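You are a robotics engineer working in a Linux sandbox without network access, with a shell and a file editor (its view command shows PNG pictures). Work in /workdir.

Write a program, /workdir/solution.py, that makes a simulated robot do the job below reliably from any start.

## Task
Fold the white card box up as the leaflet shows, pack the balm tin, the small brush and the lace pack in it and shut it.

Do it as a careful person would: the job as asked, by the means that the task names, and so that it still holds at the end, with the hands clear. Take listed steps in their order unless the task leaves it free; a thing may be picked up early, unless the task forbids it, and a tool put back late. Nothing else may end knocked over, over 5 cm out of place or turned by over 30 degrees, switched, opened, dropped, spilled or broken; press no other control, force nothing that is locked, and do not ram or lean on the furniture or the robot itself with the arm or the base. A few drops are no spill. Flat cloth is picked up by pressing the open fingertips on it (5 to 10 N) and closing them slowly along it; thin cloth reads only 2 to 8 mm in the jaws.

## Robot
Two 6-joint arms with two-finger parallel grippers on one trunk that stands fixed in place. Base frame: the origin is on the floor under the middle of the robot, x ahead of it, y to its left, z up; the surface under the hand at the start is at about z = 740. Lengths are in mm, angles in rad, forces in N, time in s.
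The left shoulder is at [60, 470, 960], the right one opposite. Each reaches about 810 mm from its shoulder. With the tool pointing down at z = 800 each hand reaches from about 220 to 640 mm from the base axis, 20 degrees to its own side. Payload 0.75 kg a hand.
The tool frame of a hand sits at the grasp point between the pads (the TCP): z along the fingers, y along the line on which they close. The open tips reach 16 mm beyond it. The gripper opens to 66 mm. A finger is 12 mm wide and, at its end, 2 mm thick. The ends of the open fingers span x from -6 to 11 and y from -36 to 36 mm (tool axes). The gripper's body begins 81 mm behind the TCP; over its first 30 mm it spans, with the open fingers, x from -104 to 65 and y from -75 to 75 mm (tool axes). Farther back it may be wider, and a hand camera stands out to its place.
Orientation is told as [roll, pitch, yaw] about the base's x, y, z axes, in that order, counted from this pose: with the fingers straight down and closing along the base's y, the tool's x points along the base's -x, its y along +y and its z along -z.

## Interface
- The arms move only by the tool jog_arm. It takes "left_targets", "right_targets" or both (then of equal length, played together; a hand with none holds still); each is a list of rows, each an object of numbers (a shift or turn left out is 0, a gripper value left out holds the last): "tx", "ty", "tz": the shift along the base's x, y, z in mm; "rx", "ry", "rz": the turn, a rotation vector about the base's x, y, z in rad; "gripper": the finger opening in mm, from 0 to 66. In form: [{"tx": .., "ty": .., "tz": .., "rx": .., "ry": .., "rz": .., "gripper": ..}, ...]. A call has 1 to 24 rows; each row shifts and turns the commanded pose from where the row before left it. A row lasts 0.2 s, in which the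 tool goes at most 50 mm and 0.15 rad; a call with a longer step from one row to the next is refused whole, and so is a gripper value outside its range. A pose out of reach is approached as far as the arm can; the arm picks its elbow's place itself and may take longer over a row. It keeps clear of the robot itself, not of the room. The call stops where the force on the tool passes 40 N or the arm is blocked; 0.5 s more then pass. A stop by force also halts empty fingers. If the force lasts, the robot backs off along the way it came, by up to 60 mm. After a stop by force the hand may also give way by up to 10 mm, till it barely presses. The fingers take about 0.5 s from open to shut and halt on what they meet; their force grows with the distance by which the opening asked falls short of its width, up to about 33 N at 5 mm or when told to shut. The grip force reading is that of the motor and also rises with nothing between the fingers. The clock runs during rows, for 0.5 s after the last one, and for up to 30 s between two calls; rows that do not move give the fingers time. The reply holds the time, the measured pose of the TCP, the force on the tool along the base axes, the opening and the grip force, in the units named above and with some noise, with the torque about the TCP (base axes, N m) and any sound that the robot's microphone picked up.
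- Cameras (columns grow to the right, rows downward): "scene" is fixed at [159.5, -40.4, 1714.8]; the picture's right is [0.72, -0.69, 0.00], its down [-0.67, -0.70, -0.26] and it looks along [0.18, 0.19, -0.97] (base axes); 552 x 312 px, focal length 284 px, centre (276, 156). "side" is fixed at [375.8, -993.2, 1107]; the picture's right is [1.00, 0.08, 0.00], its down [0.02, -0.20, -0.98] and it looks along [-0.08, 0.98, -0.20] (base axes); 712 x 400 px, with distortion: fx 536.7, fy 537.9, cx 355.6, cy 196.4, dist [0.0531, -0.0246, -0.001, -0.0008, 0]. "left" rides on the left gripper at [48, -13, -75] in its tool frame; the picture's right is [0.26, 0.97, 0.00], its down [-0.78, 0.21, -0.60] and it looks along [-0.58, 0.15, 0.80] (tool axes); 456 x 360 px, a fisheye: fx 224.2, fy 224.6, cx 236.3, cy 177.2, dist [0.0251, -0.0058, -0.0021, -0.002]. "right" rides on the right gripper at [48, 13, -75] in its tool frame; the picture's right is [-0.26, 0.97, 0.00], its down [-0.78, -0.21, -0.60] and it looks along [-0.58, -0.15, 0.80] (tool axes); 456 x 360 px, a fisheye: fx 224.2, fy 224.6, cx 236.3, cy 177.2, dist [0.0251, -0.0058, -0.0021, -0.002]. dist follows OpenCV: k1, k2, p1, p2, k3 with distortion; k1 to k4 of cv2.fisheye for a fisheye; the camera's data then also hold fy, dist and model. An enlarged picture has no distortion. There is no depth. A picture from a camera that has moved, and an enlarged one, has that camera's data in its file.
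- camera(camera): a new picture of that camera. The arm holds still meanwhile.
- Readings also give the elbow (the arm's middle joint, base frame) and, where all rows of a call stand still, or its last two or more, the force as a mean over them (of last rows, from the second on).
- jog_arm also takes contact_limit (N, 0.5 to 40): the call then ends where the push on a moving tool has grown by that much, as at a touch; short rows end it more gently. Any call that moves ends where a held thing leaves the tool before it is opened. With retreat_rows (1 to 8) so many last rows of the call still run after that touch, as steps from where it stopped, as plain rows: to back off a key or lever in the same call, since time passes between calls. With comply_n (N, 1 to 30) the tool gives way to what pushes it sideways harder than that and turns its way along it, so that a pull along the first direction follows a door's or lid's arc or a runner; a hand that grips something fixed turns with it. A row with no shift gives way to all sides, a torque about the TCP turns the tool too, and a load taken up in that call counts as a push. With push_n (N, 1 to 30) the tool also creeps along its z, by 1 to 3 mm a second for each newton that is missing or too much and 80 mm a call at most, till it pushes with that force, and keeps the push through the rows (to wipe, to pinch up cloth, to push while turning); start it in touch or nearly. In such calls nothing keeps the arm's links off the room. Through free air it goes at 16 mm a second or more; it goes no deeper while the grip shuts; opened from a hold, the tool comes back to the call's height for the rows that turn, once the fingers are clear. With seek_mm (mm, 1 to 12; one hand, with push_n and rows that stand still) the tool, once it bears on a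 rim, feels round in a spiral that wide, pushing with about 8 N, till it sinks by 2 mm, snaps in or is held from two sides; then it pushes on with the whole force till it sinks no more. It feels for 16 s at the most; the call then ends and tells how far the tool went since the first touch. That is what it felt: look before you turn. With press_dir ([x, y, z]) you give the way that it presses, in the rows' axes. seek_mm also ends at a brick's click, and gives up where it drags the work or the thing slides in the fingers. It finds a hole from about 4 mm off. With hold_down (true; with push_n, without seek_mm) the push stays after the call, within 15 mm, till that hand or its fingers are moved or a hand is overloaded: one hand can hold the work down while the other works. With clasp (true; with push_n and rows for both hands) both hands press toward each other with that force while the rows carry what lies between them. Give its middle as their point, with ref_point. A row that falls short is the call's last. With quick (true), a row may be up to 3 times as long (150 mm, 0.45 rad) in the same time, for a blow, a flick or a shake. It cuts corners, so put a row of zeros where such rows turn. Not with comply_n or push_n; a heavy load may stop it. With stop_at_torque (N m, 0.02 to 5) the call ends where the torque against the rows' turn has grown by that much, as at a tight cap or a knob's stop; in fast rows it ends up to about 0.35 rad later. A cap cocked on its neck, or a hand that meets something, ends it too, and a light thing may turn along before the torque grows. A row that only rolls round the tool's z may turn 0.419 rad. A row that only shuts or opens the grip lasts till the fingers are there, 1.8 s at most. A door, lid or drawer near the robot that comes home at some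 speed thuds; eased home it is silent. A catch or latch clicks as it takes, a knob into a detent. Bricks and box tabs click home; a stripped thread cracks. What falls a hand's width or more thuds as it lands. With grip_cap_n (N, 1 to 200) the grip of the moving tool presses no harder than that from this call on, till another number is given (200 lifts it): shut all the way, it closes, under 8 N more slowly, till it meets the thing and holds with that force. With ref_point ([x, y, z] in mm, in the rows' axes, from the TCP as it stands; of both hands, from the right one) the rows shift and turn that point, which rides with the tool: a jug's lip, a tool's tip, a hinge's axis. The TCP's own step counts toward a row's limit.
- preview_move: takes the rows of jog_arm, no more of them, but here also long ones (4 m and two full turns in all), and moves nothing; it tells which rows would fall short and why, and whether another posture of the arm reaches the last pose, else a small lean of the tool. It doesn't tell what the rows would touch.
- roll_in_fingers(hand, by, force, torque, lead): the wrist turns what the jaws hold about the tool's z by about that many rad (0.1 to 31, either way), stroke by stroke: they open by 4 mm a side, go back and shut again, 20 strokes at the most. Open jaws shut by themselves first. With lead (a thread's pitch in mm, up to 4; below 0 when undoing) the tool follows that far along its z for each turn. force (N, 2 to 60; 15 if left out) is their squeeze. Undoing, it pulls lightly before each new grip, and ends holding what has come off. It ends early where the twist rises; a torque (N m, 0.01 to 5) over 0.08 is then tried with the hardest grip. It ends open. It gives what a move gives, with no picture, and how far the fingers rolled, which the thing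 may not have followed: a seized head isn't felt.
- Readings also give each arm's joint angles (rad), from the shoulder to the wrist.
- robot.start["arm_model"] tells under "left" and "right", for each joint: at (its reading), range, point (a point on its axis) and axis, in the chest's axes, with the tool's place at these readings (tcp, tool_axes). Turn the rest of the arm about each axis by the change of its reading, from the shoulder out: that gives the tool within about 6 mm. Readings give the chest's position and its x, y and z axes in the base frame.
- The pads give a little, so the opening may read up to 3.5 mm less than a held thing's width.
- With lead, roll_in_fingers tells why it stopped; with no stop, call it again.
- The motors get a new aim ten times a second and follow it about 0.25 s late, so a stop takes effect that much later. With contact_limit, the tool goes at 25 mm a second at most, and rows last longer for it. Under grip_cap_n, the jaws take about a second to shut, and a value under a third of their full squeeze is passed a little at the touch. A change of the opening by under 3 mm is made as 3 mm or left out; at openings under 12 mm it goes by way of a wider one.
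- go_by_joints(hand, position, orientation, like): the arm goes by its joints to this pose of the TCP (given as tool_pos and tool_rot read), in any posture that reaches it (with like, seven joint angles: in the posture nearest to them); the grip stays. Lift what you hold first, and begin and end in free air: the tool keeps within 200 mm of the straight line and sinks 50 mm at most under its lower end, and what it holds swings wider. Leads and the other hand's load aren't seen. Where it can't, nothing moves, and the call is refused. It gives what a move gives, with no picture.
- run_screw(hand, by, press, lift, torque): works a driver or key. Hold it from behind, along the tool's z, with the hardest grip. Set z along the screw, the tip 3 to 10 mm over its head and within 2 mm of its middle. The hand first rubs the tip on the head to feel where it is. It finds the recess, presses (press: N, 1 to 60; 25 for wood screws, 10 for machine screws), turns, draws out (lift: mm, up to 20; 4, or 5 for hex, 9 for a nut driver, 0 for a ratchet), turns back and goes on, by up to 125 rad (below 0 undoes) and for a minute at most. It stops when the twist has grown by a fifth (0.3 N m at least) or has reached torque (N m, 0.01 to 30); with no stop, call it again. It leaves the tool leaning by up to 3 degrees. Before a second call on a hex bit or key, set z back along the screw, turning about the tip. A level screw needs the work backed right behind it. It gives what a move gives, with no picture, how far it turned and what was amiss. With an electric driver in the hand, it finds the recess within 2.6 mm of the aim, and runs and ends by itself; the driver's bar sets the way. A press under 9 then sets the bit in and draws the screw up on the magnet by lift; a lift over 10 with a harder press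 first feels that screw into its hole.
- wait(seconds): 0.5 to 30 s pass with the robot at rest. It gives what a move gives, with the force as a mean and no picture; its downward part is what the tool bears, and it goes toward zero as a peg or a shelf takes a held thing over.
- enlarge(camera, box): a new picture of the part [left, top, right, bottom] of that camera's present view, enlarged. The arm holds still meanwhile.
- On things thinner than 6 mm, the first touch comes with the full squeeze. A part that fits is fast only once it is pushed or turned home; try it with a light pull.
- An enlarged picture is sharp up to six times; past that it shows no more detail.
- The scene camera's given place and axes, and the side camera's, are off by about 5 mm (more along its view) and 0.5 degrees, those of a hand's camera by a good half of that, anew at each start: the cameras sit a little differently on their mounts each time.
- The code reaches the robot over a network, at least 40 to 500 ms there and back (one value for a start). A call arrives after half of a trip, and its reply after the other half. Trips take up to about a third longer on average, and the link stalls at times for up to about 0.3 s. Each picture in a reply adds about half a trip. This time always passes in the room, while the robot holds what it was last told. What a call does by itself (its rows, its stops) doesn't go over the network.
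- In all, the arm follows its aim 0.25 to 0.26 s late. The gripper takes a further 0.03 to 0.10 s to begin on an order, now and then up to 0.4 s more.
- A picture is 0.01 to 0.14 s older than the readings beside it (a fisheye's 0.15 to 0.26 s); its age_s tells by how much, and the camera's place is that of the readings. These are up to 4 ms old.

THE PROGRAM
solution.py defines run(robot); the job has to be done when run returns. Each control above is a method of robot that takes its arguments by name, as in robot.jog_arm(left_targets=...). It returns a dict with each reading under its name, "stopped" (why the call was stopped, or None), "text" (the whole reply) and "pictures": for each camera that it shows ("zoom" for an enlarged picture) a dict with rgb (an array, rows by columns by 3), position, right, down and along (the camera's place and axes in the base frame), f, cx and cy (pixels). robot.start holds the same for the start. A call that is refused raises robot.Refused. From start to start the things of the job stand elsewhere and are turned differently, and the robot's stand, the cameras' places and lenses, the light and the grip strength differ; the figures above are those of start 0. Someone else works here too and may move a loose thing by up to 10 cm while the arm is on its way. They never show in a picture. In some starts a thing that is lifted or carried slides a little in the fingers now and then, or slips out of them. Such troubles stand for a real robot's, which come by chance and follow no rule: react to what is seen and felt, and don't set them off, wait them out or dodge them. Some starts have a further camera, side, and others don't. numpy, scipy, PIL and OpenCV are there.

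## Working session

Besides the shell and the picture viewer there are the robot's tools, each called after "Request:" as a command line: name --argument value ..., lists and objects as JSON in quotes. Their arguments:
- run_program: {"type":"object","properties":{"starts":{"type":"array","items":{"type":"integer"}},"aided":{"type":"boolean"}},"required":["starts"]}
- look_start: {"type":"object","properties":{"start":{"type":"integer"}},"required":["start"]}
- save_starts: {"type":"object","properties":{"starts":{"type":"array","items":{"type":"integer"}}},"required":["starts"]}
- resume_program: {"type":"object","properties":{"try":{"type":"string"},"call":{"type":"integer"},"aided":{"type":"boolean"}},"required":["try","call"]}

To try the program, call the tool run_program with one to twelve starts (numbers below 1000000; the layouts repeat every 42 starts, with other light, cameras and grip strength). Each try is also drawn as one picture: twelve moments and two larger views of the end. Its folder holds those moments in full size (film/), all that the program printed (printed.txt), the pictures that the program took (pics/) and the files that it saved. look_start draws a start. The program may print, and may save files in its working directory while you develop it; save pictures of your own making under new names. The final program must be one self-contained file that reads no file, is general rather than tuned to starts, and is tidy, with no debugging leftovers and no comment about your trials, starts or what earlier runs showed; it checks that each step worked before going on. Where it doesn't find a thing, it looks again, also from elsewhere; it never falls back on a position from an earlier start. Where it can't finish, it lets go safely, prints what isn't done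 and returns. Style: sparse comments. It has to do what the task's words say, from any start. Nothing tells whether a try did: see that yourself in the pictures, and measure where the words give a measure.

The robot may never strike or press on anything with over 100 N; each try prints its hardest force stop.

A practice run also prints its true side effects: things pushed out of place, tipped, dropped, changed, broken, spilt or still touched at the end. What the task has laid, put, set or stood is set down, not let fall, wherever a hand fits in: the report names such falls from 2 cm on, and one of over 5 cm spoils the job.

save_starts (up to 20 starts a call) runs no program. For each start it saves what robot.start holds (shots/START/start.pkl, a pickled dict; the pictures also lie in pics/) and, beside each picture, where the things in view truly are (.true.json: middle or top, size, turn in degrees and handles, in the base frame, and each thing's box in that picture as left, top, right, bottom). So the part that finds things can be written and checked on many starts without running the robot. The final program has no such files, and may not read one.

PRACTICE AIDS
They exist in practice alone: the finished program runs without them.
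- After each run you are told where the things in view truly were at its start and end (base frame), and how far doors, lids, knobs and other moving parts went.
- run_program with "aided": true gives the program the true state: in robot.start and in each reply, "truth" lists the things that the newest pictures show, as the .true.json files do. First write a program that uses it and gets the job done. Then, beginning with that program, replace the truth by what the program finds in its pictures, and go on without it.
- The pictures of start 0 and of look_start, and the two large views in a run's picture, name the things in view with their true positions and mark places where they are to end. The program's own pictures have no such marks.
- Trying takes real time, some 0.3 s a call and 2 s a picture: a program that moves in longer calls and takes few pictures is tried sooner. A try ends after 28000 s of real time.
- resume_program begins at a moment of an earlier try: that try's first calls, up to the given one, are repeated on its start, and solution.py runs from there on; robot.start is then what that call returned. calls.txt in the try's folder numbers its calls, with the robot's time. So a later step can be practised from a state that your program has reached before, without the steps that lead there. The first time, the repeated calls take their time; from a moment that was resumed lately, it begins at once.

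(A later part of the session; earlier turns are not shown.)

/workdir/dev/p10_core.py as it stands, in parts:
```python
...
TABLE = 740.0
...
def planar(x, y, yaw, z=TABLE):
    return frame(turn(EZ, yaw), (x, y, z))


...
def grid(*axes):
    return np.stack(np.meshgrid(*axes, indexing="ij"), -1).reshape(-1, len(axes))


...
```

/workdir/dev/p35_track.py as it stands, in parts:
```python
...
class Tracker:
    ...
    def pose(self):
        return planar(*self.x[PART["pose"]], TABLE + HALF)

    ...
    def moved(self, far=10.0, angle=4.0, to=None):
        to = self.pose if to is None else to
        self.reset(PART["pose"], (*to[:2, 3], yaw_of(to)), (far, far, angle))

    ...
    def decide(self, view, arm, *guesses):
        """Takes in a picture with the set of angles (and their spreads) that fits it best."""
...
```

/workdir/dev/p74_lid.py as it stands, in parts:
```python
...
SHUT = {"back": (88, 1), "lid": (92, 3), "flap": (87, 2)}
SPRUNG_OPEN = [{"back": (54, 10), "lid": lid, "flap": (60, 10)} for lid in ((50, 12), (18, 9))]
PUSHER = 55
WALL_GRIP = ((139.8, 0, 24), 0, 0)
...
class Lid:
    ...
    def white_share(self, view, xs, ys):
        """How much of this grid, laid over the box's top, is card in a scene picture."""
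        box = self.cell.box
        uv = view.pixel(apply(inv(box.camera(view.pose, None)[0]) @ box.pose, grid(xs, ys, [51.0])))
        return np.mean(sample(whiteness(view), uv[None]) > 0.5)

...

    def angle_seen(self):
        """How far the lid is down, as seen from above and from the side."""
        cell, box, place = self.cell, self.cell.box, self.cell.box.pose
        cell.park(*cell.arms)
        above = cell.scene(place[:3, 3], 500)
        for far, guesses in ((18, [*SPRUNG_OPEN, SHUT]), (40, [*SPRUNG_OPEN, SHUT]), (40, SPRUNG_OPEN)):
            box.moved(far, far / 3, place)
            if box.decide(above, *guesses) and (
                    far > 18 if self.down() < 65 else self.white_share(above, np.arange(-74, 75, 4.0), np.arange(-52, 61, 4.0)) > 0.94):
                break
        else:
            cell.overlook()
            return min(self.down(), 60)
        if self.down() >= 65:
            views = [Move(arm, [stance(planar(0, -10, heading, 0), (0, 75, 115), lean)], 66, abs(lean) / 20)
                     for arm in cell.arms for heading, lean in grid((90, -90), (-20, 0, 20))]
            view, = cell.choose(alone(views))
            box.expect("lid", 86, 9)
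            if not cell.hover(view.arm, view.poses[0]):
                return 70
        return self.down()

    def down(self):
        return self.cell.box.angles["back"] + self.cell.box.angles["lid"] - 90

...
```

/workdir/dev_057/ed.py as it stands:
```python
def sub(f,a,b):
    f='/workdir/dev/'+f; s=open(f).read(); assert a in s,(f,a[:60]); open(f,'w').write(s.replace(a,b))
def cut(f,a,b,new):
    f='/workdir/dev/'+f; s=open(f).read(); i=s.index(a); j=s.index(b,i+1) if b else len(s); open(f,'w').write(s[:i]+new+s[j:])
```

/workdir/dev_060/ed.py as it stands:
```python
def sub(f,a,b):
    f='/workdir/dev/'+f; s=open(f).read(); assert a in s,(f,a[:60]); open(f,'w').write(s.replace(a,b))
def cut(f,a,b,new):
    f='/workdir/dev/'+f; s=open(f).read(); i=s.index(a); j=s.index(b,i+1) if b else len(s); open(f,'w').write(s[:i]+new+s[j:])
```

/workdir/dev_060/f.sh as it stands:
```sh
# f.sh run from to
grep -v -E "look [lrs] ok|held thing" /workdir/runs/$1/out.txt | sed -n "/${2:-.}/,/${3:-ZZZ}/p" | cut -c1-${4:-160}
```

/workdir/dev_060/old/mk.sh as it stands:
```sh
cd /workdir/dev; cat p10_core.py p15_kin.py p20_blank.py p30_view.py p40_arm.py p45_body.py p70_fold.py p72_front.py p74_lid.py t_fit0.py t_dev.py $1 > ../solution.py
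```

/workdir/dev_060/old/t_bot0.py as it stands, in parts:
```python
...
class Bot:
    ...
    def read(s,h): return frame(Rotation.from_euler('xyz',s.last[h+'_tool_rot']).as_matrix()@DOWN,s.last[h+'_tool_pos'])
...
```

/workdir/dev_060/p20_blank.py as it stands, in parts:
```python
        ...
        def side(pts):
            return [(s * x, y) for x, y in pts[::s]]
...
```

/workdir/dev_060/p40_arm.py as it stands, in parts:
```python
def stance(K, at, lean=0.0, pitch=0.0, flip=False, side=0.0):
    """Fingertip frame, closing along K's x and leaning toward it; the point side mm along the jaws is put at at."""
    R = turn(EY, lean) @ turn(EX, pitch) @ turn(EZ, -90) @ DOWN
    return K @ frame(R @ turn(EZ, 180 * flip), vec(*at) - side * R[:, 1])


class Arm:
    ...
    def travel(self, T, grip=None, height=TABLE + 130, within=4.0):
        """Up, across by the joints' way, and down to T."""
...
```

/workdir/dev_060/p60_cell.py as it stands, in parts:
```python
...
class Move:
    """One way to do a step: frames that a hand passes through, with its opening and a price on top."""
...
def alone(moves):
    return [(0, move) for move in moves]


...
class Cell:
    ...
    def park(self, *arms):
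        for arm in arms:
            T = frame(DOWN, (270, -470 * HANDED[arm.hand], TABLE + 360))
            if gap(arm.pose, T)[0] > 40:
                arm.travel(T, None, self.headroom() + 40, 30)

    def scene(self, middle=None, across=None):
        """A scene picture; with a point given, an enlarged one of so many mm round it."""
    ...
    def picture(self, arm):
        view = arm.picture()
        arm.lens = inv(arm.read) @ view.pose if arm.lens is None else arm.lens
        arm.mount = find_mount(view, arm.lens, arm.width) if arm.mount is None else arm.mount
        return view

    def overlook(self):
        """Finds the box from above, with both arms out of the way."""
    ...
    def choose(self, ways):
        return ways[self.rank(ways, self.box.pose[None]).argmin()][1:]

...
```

View /tmp/m.png

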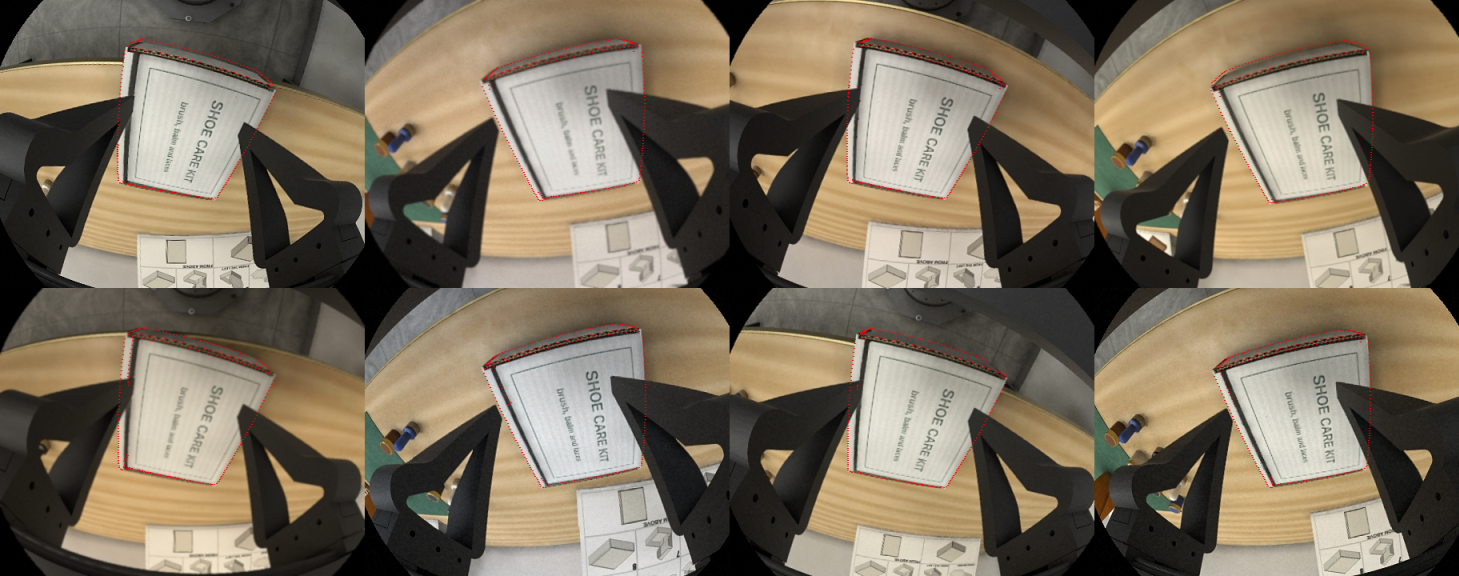

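```bash
cd /workdir/dev; cat > /tmp/e.py <<'E'
exec(open('/workdir/dev/ed.py').read())
cut('p74_lid.py','    def angle_seen','    def down(','''    def covered(self, above):
        """Whether a scene picture shows a shut box's outline, all white within."""
        box = self.cell.box
        state, cov = box.x.copy(), box.cov.copy()
        for far in (18, 40):
            box.moved(far, far / 3)
            if box.decide(above, None, SHUT) and self.white_share(above, np.arange(-74, 75, 4.0), np.arange(-52, 61, 4.0)) > 0.94:
                return True
            box.x[:], box.cov = state, cov.copy()
        return False

    def angle_seen(self):
        """How far the lid is down, as seen from above and from the side."""
        cell, box = self.cell, self.cell.box
        cell.park(*cell.arms)
        above = cell.scene(box.pose[:3, 3], 500)
        if not self.covered(above):
            box.moved(40, 13)
            if not box.decide(above, None, *SPRUNG_OPEN):
                cell.overlook()
            return min(self.down(), 60)
        views = [Move(arm, [stance(planar(0, -10, heading, 0), (0, 75, 115), lean)], 66, abs(lean) / 20)
                 for arm in cell.arms for heading, lean in grid((90, -90), (-20, 0, 20))]
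        view, = cell.choose(alone(views))
        view.arm.travel(box.pose @ view.poses[0], 66, TABLE + 200, 8)
        return self.down() if box.decide(view.arm.picture(), view.arm, SHUT, *PART_SHUT) else 70

''')
sub('p74_lid.py','PUSHER = 55','PART_SHUT = [{"back": (88, 1), "lid": (74, 5), "flap": (100, 6)}, {"back": (78, 6), "lid": (48, 6), "flap": (60, 10)}]\nPUSHER = 55')
E
python3 /tmp/e.py; for s in 30 15 18 19 23 24 25 26 27 29 31 32; do echo == $s; sh f.sh 061_start$s . "MARK packed" 120 | grep -E "^[a-z]+[LR]? #|bent|front est|click|stood |LOST|drag|spot|cost|thud" | sed -E 's/ f[01] p.*//; s/\|.*//' | tr '\n' ';' | sed -E 's/#[0-9]+ //g; s/TEXT|small |heard: //g' | cut -c1-700; echo; done
```

```text
== 30
sideL -0 -0 0 19 32 73 83 #281;sideR 0 21 28 34 61 74 79 80 #480;wingL -0 9 14 37 83 95 #618;wingR -0 18 21 22 25 26 37 63 72 84 88 90 #944;flap -0 8 24 34 64 #1026;inner 0 15 21 26 32 38 57 #1215;bent 82 79 94 90 62 57 [] inner=55 flap=64 sideR=78 wingR=88 sideL=82 fearL=-3 bearL=-3 wingL=95 ;front est 0 53  ;front est 33 43 front=43 inner=22 ; ['click, click'];stood 25 10 65 flap=67 ;MARK stood 1633;brush cost 0.9;LOST brush;spot s q0.06 516 -233 86 err 57 -109 83;brush cost 4.5;lace pack cost 67.9;drag lace pack right (598 -53 126) (538 -99 126) 6.4;lace pack cost 0.8;balm tin cost 2.3;

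== 15
sideL -0 17 32 70 82 #270;sideR 0 20 27/24 33 38 62 73 78 79 79 #531;wingL -0 10 26 71 96 #651;wingR 0 18 21 32 32 38 39 63 79 88 #899;flap 0 8 13 19 22 34 40 64 #1055;inner 0 12/16 20 34/28 35/28 37/33 38/34 38/34 59/56 #1265;bent 82 76 97 86 63 58 [] inner=56 flap=64 sideR=77 wingR=87 sideL=80 fearL=-4 bearL=-4 wingL=95 ;front est -0 55  ;front est 55 23 front=43 inner=25 ; ['click, click'];stood 26 10 63 lid=13 flap=64 ;MARK stood 1727;brush cost 1.6;lace pack cost 4.5;balm tin cost 5.5;spot balm  s q0.31 430 12 -8 err -5 -3 39;spot balm  s q0.30 370 31 -8 err -65 16 39;spot balm  s q0.29 274 -101 -8 err -161 -116 39;

== 18
sideR 0 17 26 34 38 66 65 75 80 81 #438;sideL -0 17 30 61 77 80 82 #611;wingL 0 10 31 79 94 #719;wingR -0 12 16 28 40/37 62 79 91 #917;flap -0 18 33 60 #981;inner 0 11 22 29 42 57 #1126;bent 82 80 92 90 59 56 [] inner=54 flap=60 sideR=79 wingR=90 sideL=82 fearL=-2 bearL=-2 wingL=93 ;front est -0 56 fearL=85 ;front est 41 26 front=40 inner=25 fearL=88 ; ['click, click'];stood 25 7 62 flap=65 ;MARK stood 1583;brush cost 2.8;lace pack cost 5.5;balm tin cost 2.3;

== 19
sideR 0 17 26 34 65 76 80 80 #387;sideL -0 20 31/27 36 69 79 79 78 79 #607;wingL 0 7 24 24 40 79 97 #742;wingR -0 12/15 18 31 43/40 76 93 #917;flap -0 12 26 32 41 64 #1026;inner 0 11 18 24 34 53 #1184;bent 78 80 95 93 62 52 [] inner=50 flap=64 sideR=78 wingR=91 sideL=78 wingL=96 ;front est 0 48  ;front est 42 24 front=43 inner=22 ; ['click, click'];stood 26 7 66 lid=7 flap=67 ;MARK stood 1580;brush cost 1.2;lace pack cost 5.5;balm tin cost 3.4;

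== 23
sideL -0 2 19 31 71 83 #312;sideR 0 19 28 34 40 63 73 78 78 79 #562;wingL -0 2 19 39 77 96 #668;wingR 0 5 25 38 48 68 91 #816;flap -0 14 26 33 63 #901;inner 0 13 18 26 34 49/46 #1032;bent 82 76 97 89 61 48 [] inner=46 flap=63 sideR=78 wingR=90 sideL=80 fearL=-4 bearL=-5 wingL=96 ;front est -0 48  ;front est 32 43 front=42 inner=21 ; ['click, click'];stood 25 8 65 flap=67 ;MARK stood 1424;brush cost 1.2;lace pack cost 5.0;balm tin cost 6.5;

== 24
sideL -0 6 23 30 61 79 79 79 #368;sideR 0 20 29 33 40 64 71 77 79 80 #633;wingL -0 7 7 13 28 28 39 78 78 95 #847;wingR -0 18 29 35 39 42 43 42 62 78 93 #1114;flap -0 17 28 33 40 39 62 #1259;inner 0 13/17 22 30 41 55/52 #1389;bent 79 78 95 93 63 53 [] inner=52 flap=63 sideR=78 wingR=92 sideL=78 fearL=-3 bearL=-3 wingL=95 ;front est 0 52  ;front est 33 41 front=43 inner=22 ; ['click, click'];stood 26 9 67 flap=66 ;MARK stood 1817;brush cost 9.2;lace pack cost 1.0;balm tin cost 3.5;

== 25
sideL -0 16 27 34 33 66 65 80 84 #376;sideR 0 1 21 32 39 40 62 74 75 75 74 79 81 #662;wingL 0 19 36 77 98 #759;wingR -0 21 33 35 40 41 41 59 78 94 #1009;flap -0 19 27 33 38 65 #1136;inner 0 13 18 28 34 45 59 #1280;bent 83 80 97 95 64 57 [] inner=56 flap=65 sideR=80 wingR=94 sideL=83 fearL=-4 bearL=-6 wingL=96 ;front est -0 57  ;front est 42 26 front=42 inner=26 ; ['click, click'];stood 26 13 58 flap=64 ;MARK stood 1674;brush cost 1.2;lace pack cost 7.0;balm tin cost 3.5;spot balm  r q0.27 622 -348 -8 err -58 14 52;spot balm  s q0.00 666 -260 -8 err -14 102 52;

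== 26
sideL 0 9 25 33 63 78 78 78 77 83 #418;sideR 0 20 28 35 40 64 75 78 79 80 #669;wingL -0 9 31 68 94 #764;wingR -0 18 29 37 59 62 82 90 #943;flap 0 14 28 34 40 65 #1060;inner 0 10/14 20 30/27 37/33 42/38 57 #1241;bent 83 80 94 90 65 56 [] inner=55 flap=66 sideR=79 wingR=89 sideL=83 fearL=-6 bearL=-6 wingL=94 ;front est -0 56  ;front est 43 25 front=43 inner=25 ; ['click, click'];stood 25 13 62 lid=10 flap=66 ;MARK stood 1640;brush cost 2.7;lace pack cost 1.4;balm tin cost 1.7;brush cost 10.3;spot r q0.29 344 7 98 err 29 -31 87;spot s q0.30 348 -4 0 err 33 -42 -11;LOST brush;

== 27
sideL 0 1 1 20/17 29 33 70 83 #337;sideR 0 18 27 34 41 68 76 79 80 #580;wingL -0 3/0 13 27 39 83 96 #721;wingR -0 17/21 31 43 70 93 #860;flap -0 6 23 34 49 #941;inner 0 9 17 23 28 34 49 #1123;bent 81 79 95 93 50 48 [] inner=47 flap=51 sideR=79 wingR=92 sideL=82 fearL=-5 bearL=-5 wingL=95 ;front est 0 47  ;front est 35 39 front=43 inner=21 ; ['click, click'];stood 24 6 66 flap=67 ;MARK stood 1537;brush cost 7.6;lace pack cost 1.1;balm tin cost 3.5;

== 29
spot lace  r q0.38 454 -17 98 err 22 35 85;spot lace  s q0.45 460 -42 12 err 28 10 -1;sideL 0 1 17 15 25 31 69 80 80 #419;sideR 0 1 18 26 34 61 74 76 79 79 79 #707;wingL -0 4/1 21 38 78 95 #847;wingR -0 18 25 33 43 67 87 89 #1067;flap -0 0 18 28 37 36 61 #1203;inner 0 15 26 31 44 44 56 #1338;bent 80 77 93 90 60 56 [] inner=54 flap=61 sideR=77 wingR=90 sideL=80 wingL=93 ;front est 0 49 fearL=85 ;front est 40 25 front=42 inner=22 fearL=87 ; ['click, click'];stood 24 4 62 flap=65 ;MARK stood 1743;brush cost 1.4;lace pack cost 9.0;spot lace  s q0.45 344 27 2 err 1 5 2;balm tin cost 3.7;spot lace  s q0.42 344 26 2 err 1 4 2;

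== 31
sideL -0 8 19 18 30 39 38 66 77 80 80 81 #498;sideR 0 19 27 32 37 44 68 68 75 79 80 #771;wingL -0 16 33 70 107/96 #871;wingR -0 16/18 25 40/36 62 82 92 #1034;flap -0 9 27 34 44 65 #1151;inner 0 14 21 30 36 47 #1309;bent 81 78 97 92 63 49 [] inner=46 flap=65 sideR=79 wingR=90 sideL=81 fearL=-2 bearL=-2 wingL=96 ;front est 0 47 fearL=87 ;front est 34 41 front=42 inner=22 fearL=88 ; ['click, click'];stood 26 10 64 lid=15 flap=64 ;MARK stood 1717;brush cost 2.8;lace pack cost 5.0;spot lace  s q0.28 338 65 174 err -27 22 0;spot lace  s q0.32 354 -8 174 err -11 -51 0;spot lace  s q0.32 459 202 172 err 94 159 -2;balm tin cost 5.1;spot lace  s q0.28 338 65 172 err -26 25 -1;spot lace  s q0.32 365 -1

== 32
sideL 0 6 15 26 35 34 72 81 84 #361;sideR 0 19 26 32 37 37 62 71 78 77 79 81 #669;wingL -0 9 19 32 67 95 #780;wingR -0 10 15 22 36 37/33 41/38 68 92 #983;flap 0 16 30 51 #1048;inner 0 11 22 27 32 43 58 #1234;bent 83 80 93 92 50 58 [] inner=56 flap=52 sideR=79 wingR=90 sideL=84 fearL=-5 bearL=-5 wingL=95 ;front est 0 50  ;front est 41 27 front=44 inner=24 ; ['click, click'];stood 26 6 64 flap=65 ;MARK stood 1632;brush cost 1.1;lace pack cost 9.4;balm tin cost 2.5;
```

```bash
cd /workdir/dev; cat p70_fold.py p72_front.py
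```

```text
# name: where along the crease the fingers work, heading toward the parent, width of the panel
CREASES = {"sideL": ((-91.5, 0), 0, 49.5), "sideR": ((91.5, 0), 180, 49.5), "inner": ((0, -123.5), 90, 51.5),
           "flap": ((0, 253.6), -90, 40.4), "wingL": ((-87.2, 200), 0, 41.3), "wingR": ((87.2, 200), 180, 41.3)}
MOST_LEAN = 38.0
SWEEP = [(0, 46, -7), (9, 42, -7), (17, 37, -7), (24, 30, -7), (31, 22, -6)]


def on_panel(reach, angle):
    return vec(-reach * np.cos(np.radians(angle)), 0, reach * np.sin(np.radians(angle)))


class Pinch:
    """Bends a panel with one hand: one tip pins the parent while the other finger carries the panel up and over."""

    def __init__(self, cell, name):
        at, heading, self.width = CREASES[name]
        self.cell, self.name, self.crease, self.failed = cell, name, planar(*at, heading, 0), []

    @property
    def angle(self):
        return self.cell.box.angles[self.name]

    def ways(self):
        moves = []
        for flip, pitch in grid((0, 1), (0, -0.5, 0.5)):
            poses = [stance(self.crease, (pin, 0, 3), lean, lean * pitch, flip, opening / 2)
                     for pin, lean, opening in ((62 - self.width, 0, 66), (25, 20, 55), (38, MOST_LEAN, 30))]
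            looks_away = poses[0][:2, 0] @ unit(vec(0, 60) - poses[0][:2, 3])
            price = 0.4 * (1 + looks_away) + 2 * abs(pitch) + self.failed.count((flip, pitch))
            moves.append(Move(self.cell.left, poses, 66, price, flip=flip, pitch=pitch))
        return alone(moves)

    def hand(self, pin, z, lean, opening):
        return self.cell.box.pose @ stance(self.crease, (pin, 0, z), lean, max(lean, 0) * self.move.pitch, self.move.flip, opening / 2)

    def lift(self, attempt):
        """The first bend of a flat panel, whose edge only friction carries."""
        arm, pin, lean, push = self.move.arm, 62 - self.width, -2.7, (6, 12)[attempt % 2]
        arm.go(self.hand(pin, 7, lean, 66), within=1.2)
        for force in (21, 18, 15):
            arm.press(force)
            if arm.grip(self.width - (12 if self.name == "inner" else 7.5), 20):
                break
        trace("gripped", arm)
        opening = arm.width
        arm.play([self.hand(pin + push * share, 0, to, opening) for share, to in ((0.5, 3), (1, 14), (1, 26), (1, 40))],
                 start=self.hand(pin, 0, lean, opening), swing=7.5)
        trace("lifted", arm)
        return pin, 40, opening

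    def bend(self, peak):
        arm, width, angle = self.move.arm, self.width, self.angle
        pin, lean, planned = np.clip(59.5 + on_panel(width, angle)[0], 62.0 - width, 46.0), 2.0, 66.0

        def opening_at(lean, panel):
            across = np.radians(panel - lean)
            reach = width if panel - lean < 90 else pin * np.sin(np.radians(lean)) / np.sin(across)
            return pin * np.cos(np.radians(lean)) + reach * np.cos(across) + 1
        arm.go(self.hand(pin, 7, lean, 66), within=1.2)
        arm.press(17)
        for _ in range(20):
            opening = arm.width
            touching = arm.squeeze > 5 or opening < opening_at(lean, max(angle, lean) + 6) - 4
            sliding = opening < opening_at(lean, 55 + lean)
            ease = np.clip((arm.force[2] - (24 if sliding else 20)) / 5, -2, 2)
            to = min(MOST_LEAN, lean + 7) if touching else lean
            asked = max(opening - 6, opening_at(MOST_LEAN, min(peak, 155)))
            expected = opening - 2 if arm.squeeze > 5 and not sliding else asked
            arm.play([self.hand(pin, ease, to, expected)], [asked], start=self.hand(pin, 0, lean, planned), swing=3.6,
                     grip_cap_n=22 if sliding else 11)
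            done = lean == MOST_LEAN and arm.width > opening - 1.5
            lean, planned = to, expected
            trace("tilted", arm)
            if done:
                break
        trace("peak", arm)
        if peak > 160 and pin > width and arm.width < opening_at(MOST_LEAN, 125):
            arm.play([self.hand(pin, 0, 8, planned)], start=self.hand(pin, 0, lean, planned), swing=3.6, grip_cap_n=30)
            trace("flattened", arm)
            arm.play([self.hand(pin, 0, lean, planned)], start=self.hand(pin, 0, 8, planned))
        return pin, lean, planned

    def let_go(self, pin, lean, planned):
        openings = list(np.arange(66, self.move.arm.width, -5.0)[::-1]) or [66]
        poses = [self.hand(pin, 1.5 + 6 * (k / len(openings)) ** 2, lean * (1 - 0.7 * k / len(openings)), w) for k, w in enumerate(openings)]
        self.move.arm.play(poses, openings, start=self.hand(pin, 0, lean, planned))
        self.move.arm.play([self.hand(pin, 65, 0, 66)])

    def fold(self, wanted, peak, later, rounds=30):
        """Bends again and again till the panel rests at the wanted angle; tells the angle reached."""
        cell, before, stalls = self.cell, None, 0
        cell.ready_for([self.ways()], later, 2.5)
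        for attempt in range(rounds + 1):
            self.move, = cell.choose(self.ways())
            cell.inspect(self.move.arm, self.name, [stance(self.crease, (x, 0, 100), flip=self.move.flip) @ frame(p=60 * EX) for x in (55, -60)])
            note_round(self, attempt)
            first = self.angle
            if before is not None:
                stalls = stalls + 1 if first < before + 2.5 else 0
            if first >= wanted - min(3, 1.5 * stalls) or attempt == rounds:
                return first
            if before is not None and stalls > 1 + (first < 9):
                self.failed.append((self.move.flip, self.move.pitch))
            before = None
            if cell.ready_for([self.ways()], later, 4):
                continue
            self.move.arm.play([self.hand(60 + on_panel(self.width, first)[0], z, 0, 66) for z in (95, on_panel(self.width, first)[2] + 25)])
            self.let_go(*(self.lift(attempt) if first < 9 else self.bend(peak)))
            before, peak = first, peak + 4 * (first > wanted - 15)
            cell.box.moved(8, 2.5)
            cell.box.expect(self.name, min(first + 14, wanted), 16)


class Ear:
    """Starts an ear with the flat of a finger; then sweeps it in while the other finger backs the side wall."""

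    def __init__(self, cell, name):
        self.cell, self.name, self.wall = cell, name, "side" + name[-1]
        self.side, self.end = (1 if name[-1] == "R" else -1), (1 if name[0] == "b" else -1)

    def local(self, pitch, flip, along, inner, outer, z=27.0, wall=82.0):
        """The fingers so far along the wall from the ear's crease, and so far inside it."""
        x = self.side * (91.5 - on_panel(38, wall)[0] - (inner + outer) / 2)
        return stance(BOX, (x, self.end * (68.2 - along) + 10 * np.tan(np.radians(pitch)), z), 0, pitch, flip)

    def hand(self, along, inner, outer, z=27.0):
        box = self.cell.box
        return box.pose @ self.local(self.move.pitch, self.move.flip, along, inner, outer, z, box.angles[self.wall])

    def follow(self, steps):
        self.move.arm.play([self.hand(*step) for step in steps], [step[1] - step[2] for step in steps], grip_cap_n=25)

    def ways(self, angles):
        arm = self.cell.left if self.end > 0 else self.cell.right
        sweeps = [Move(arm, [self.local(pitch, flip, *at) for at in ((-46, 26, -14), (-10, 72, 42), (31, 22, -6))], 30,
                       (pitch / 20) ** 2, pitch=pitch, flip=flip) for pitch, flip in grid(-self.end * vec(0, 12, 24), (0, 1))]
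        return together(sweeps, pins(arm.other, (0, -25 * self.side), (-10, -25, -98) if self.end > 0 else (20, 35, 50), angles))

    def lower(self, along, inner, outer, z=27.0):
        arm = self.move.arm
        arm.play([self.hand(along, inner, outer, 85)], [inner - outer])
        arm.go(self.hand(along, inner, outer, 58), within=3)
        arm.go(self.hand(along, inner, outer, z), within=2, tries=3)

    def start(self, first):
        """A low push keeps the wall from leaning in, which would jam the ear on the panel under it."""
        def pushing(angle):
            along, _, outer = on_panel(46, angle) + on_panel(8, angle - 90) * EX
            return along, outer + np.interp(angle, (0, 40), (42, 28)), outer, 18
        self.lower(*pushing(first - 19))
        for angles in ((first, first + 10, first + 20), (40, 50, 60), (70, 80, 90)):
            self.follow([pushing(angle) for angle in angles])
            trace("started", self.move.arm)
        self.follow([pushing(angle) for angle in (70, 50, 30)])
        self.move.arm.nudge(55 * EZ)

    def sweep(self, first, shut):
        def circling(angle):
            along, _, inner = on_panel(46, angle) + (-9, 0, np.interp(angle - first, (0, 25), (-8, 2)))
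            return along, inner, min(inner, -8)
        arm = self.move.arm
        self.lower(*circling(first - 12))
        self.follow([circling(angle) for angle in np.arange(first - 2, 91, 7)])
        self.follow(SWEEP)
        arm.go(self.hand(*SWEEP[-1]), within=2.5, tries=2)
        trace("swept", arm)
        arm.play([self.hand(31, shut - 2, -2)] * 3, [shut] * 3, grip_cap_n=16)
        trace("shut", arm)
        self.follow(SWEEP[::-1] + [(-12, 44, -8)])
        arm.nudge(50 * EZ)

    def fold(self, wanted, later, rounds=7):
        cell, box, shut, pin = self.cell, self.cell.box, 15.0, None
        for attempt in range(rounds + 1):
            if pin is None:
                cell.ready_for([self.ways(box.angles)], later, 3 * attempt)
                self.move, pin = cell.choose(self.ways(box.angles))
                cell.park(self.move.arm)
                cell.pin(pin)
                pinned = box.pose
            cell.hover(self.move.arm, self.local(self.move.pitch, self.move.flip, 0, 20, -8, 102) @ frame(p=40 * EX))
            first = box.angles[self.name]
            say(now(), "ear", self.name, attempt, "est %.0f true %.0f" % (first, TRUE["ang"][self.name]), self.move.pitch, self.move.flip, changes())
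            if first >= wanted or attempt == rounds:
                break
            if not cell.holding(pin) or gap(pinned, box.pose)[0] > 20:
                cell.unpin(pin)
                pin = None
            elif first < 28:
                self.start(first)
            else:
                self.sweep(first, shut)
                shut = max(6, shut - 3)
            box.moved(6, 2.5)
            box.expect(self.name, 55, 30)
            box.shaken([self.wall], 4)
        if pin is not None:
            cell.unpin(pin)
LOCKED = {"front": 90, "top": 79, "inner": 100, "sideL": 89, "sideR": 89, "fearL": 90, "fearR": 90}
SPRUNG = {"front": 58, "top": 38, "inner": 70, "sideL": 82, "sideR": 82}


def on_front(front, over, along, out=HALF):
    """A point on the inner wall's outer face, in the front crease's frame."""
    return (on_panel(49, front) + on_panel(6.9, front + over / 2) + on_panel(along, front + over)
            + on_panel(out, front + over - 90))


class Front:
    """Raises the front wall, rolls the inner wall over the ears and presses its tabs home."""
    CREASE = planar(56, -71.5, 90, 0)

    def __init__(self, cell):
        self.cell, self.arm, self.helper = cell, cell.right, cell.left

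    def local(self, move, at, lean, opening=0.0):
        return stance(self.CREASE, at, lean, -move.pitch * lean, False, opening / 2)

    def hand(self, *step):
        return self.cell.box.pose @ self.local(self.move, *step)

    def ways(self, angles):
        """The rolling hand's move, with the other hand's hold on the floor and its press on the wall's top."""
        holds, ways = pins(self.helper, (-15, -25, -35), (0, 12, 25), angles), []
        presses = [Move(self.helper, [stance(BOX, at, -lean, pitch, True) for at in ((-79, -66, 52), (-88, -54, 14))], 0,
                        (10 - lean) / 10 + (pitch + 15) ** 2 / 150) for lean, pitch in grid((10, 3), (-20, -30))]
        for pitch in (0, 0.3):
            roll = Move(self.arm, [], 30, 2 * pitch, pitch=pitch)
            roll.poses = np.array([self.local(roll, *step) for step in (
                ((-66, 0, 22), -24), ((0, 0, 78), -8), ((-74, 0, 62), -33, 54), ((-5, 0, 70), -45, 54), ((33, 0, 40), -20, 36),
                ((8.5, 0, 18), 0, 10))])
            pairs = sorted(together([Move(self.arm, roll.poses[:-1], 30)], holds), key=lambda pair: pair[0] + pair[2].price)
            ways += [(first + second, roll, hold, press) for first, _, hold in pairs[:8]
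                     for second, _, press in together([Move(self.arm, roll.poses[-1:], 10)], presses)]
        return ways

    def follow(self, steps):
        """Steps of (place of the inner tip, lean, opening)."""
        self.arm.play([self.hand(*step) for step in steps], [step[2] for step in steps], step=16, grip_cap_n=30)

    def lift_wall(self, front, over):
        """Takes the inner wall between the pads, and with it breaks the front wall's crease."""
        arm, slope = self.arm, np.clip(front + over, 66, 100)

        def holding(angle, along=24.0):
            upright = np.interp(angle, (front, 90), (slope, 83))
            return self.hand(on_front(angle, upright - angle, along, 0), upright - 90)
        aside = frame(p=self.cell.box.pose[:3, 1] * (front + over - slope) / 3)
        arm.go(aside @ holding(front, 70), 44, 4)
        arm.go(aside @ holding(front, 27), within=2.5, tries=3)
        arm.play([holding(front)] * 2, [20, 6])
        arm.grip(0, 30)
        trace("under", arm)
        for angles in np.array_split(np.linspace(front, 90, 13)[1:], 4):
            arm.play([holding(angle) for angle in angles])
            trace("lifted", arm)
        arm.play([holding(angle) for angle in (80, 65, 50)])
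        arm.play([holding(50)] * 2 + [holding(50, 75)], [36] * 3)

    def raise_wall(self, front, over):
        """With the inner finger on the inner wall or, if that is bent far over, with the outer one on the front wall."""
        def pushing(share):
            angle = front + share * (86 - front)
            at = on_front(angle, over + share * (60 - over), 30 + 8 * share) if over < 70 else on_panel(36, angle) + (35, 0, 37)
            return at, np.interp(share, (0, 0.7), (-33 if over < 70 else -45, -45)), 54
        at, lean, _ = pushing(0)
        self.arm.go(self.hand(at + (-35, 0, 20), lean, 54), 54, 5, 2)
        self.arm.go(self.hand(at - 18 * EX, lean, 54), within=3, tries=3)
        for shares in np.array_split(np.linspace(0, 1, 9), 3):
            self.follow([pushing(share) for share in shares])
            trace("raised", self.arm)

    def tip(self):
        return apply(inv(self.cell.box.pose @ self.CREASE) @ self.arm.pose, EY * self.arm.width / 2)

    def roll_over(self, pin):
        """One finger rolls the inner wall down while the other backs the front wall; True if they end on three layers."""
        arm = self.arm
        for over in range(70, 165, 10):
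            at = on_front(87, over, np.interp(over, (60, 110), (38, 30)))
            lean = np.interp(over, (60, 90, 120, 160), (-45, -32, -20, 0))
            opening = (at[0] + np.interp(over, (70, 130), (6, 3))) / np.cos(np.radians(lean))
            for _ in range(3):
                self.follow([(at, lean, opening)])
                if self.tip()[2] < at[2] + 4 or arm.force[2] > 20:
                    break
            trace("over %d" % over, arm)
            if over == 130:
                self.cell.unpin(pin)
        self.follow([((8.5, 0, 22), 0, 10)])
        arm.grip(0, 12)
        trace("squeezed", arm)
        return arm.width > 4.5

    def lock(self, press):
        """Presses on the wall's top till both tabs click."""
        box, helper = self.cell.box, self.helper
        box.moved(6, 3)
        for name, angle in {**LOCKED, "top": 58, "inner": 121}.items():
            box.expect(name, angle, 2)
        helper.go(box.pose @ press.poses[0] @ frame(p=-70 * EZ), 50, 6, 2)
        self.cell.look(helper)
        T, clicks = box.pose @ press.poses[0], helper.clicks
        helper.go(raised(T, 14), 0, 1.5)
        for force in (16, 28, 32, 35, 38):
            if helper.clicks < clicks + 2 and helper.press(force, 20, T) and force > 20:
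                self.arm.send([{"tz": -2.5}])
                trace("ridge", helper)
        helper.play([T @ frame(p=-70 * EZ)])
        return helper.clicks >= clicks + 2

    def fold(self, rounds=6):
        cell, box, pin = self.cell, self.cell.box, None
        for _ in range(rounds):
            if pin is None:
                cell.ready_for([self.ways(box.angles)])
                self.move, pin, press = cell.choose(self.ways(box.angles))
                cell.park(self.arm)
                cell.pin(pin)
            cell.hover(self.arm, self.local(self.move, (-113, 0, 80), -15), 44)
            front, over = box.angles["front"], box.angles["top"] + box.angles["inner"]
            say(now(), "front est %.0f %.0f" % (front, over), changes())
            if not cell.holding(pin):
                cell.unpin(pin)
                pin = None
            elif front < 30:
                self.lift_wall(front, over)
                box.moved(5, 2)
                box.expect("front", 35, 15)
                box.expect("inner", 35, 20)
            else:
                self.raise_wall(front, over)
                locked = self.roll_over(pin) and self.lock(press)
                pin = None
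                self.arm.grip(50)
                self.arm.nudge(70 * EZ)
                for name, angle in (LOCKED if locked else SPRUNG).items():
                    box.expect(name, angle, 1.5 if locked else 4 if name == "top" else 14)
                cell.overlook()
                if box.angles["front"] > 84:
                    return
        raise Stuck("the front wall doesn't lock")
```

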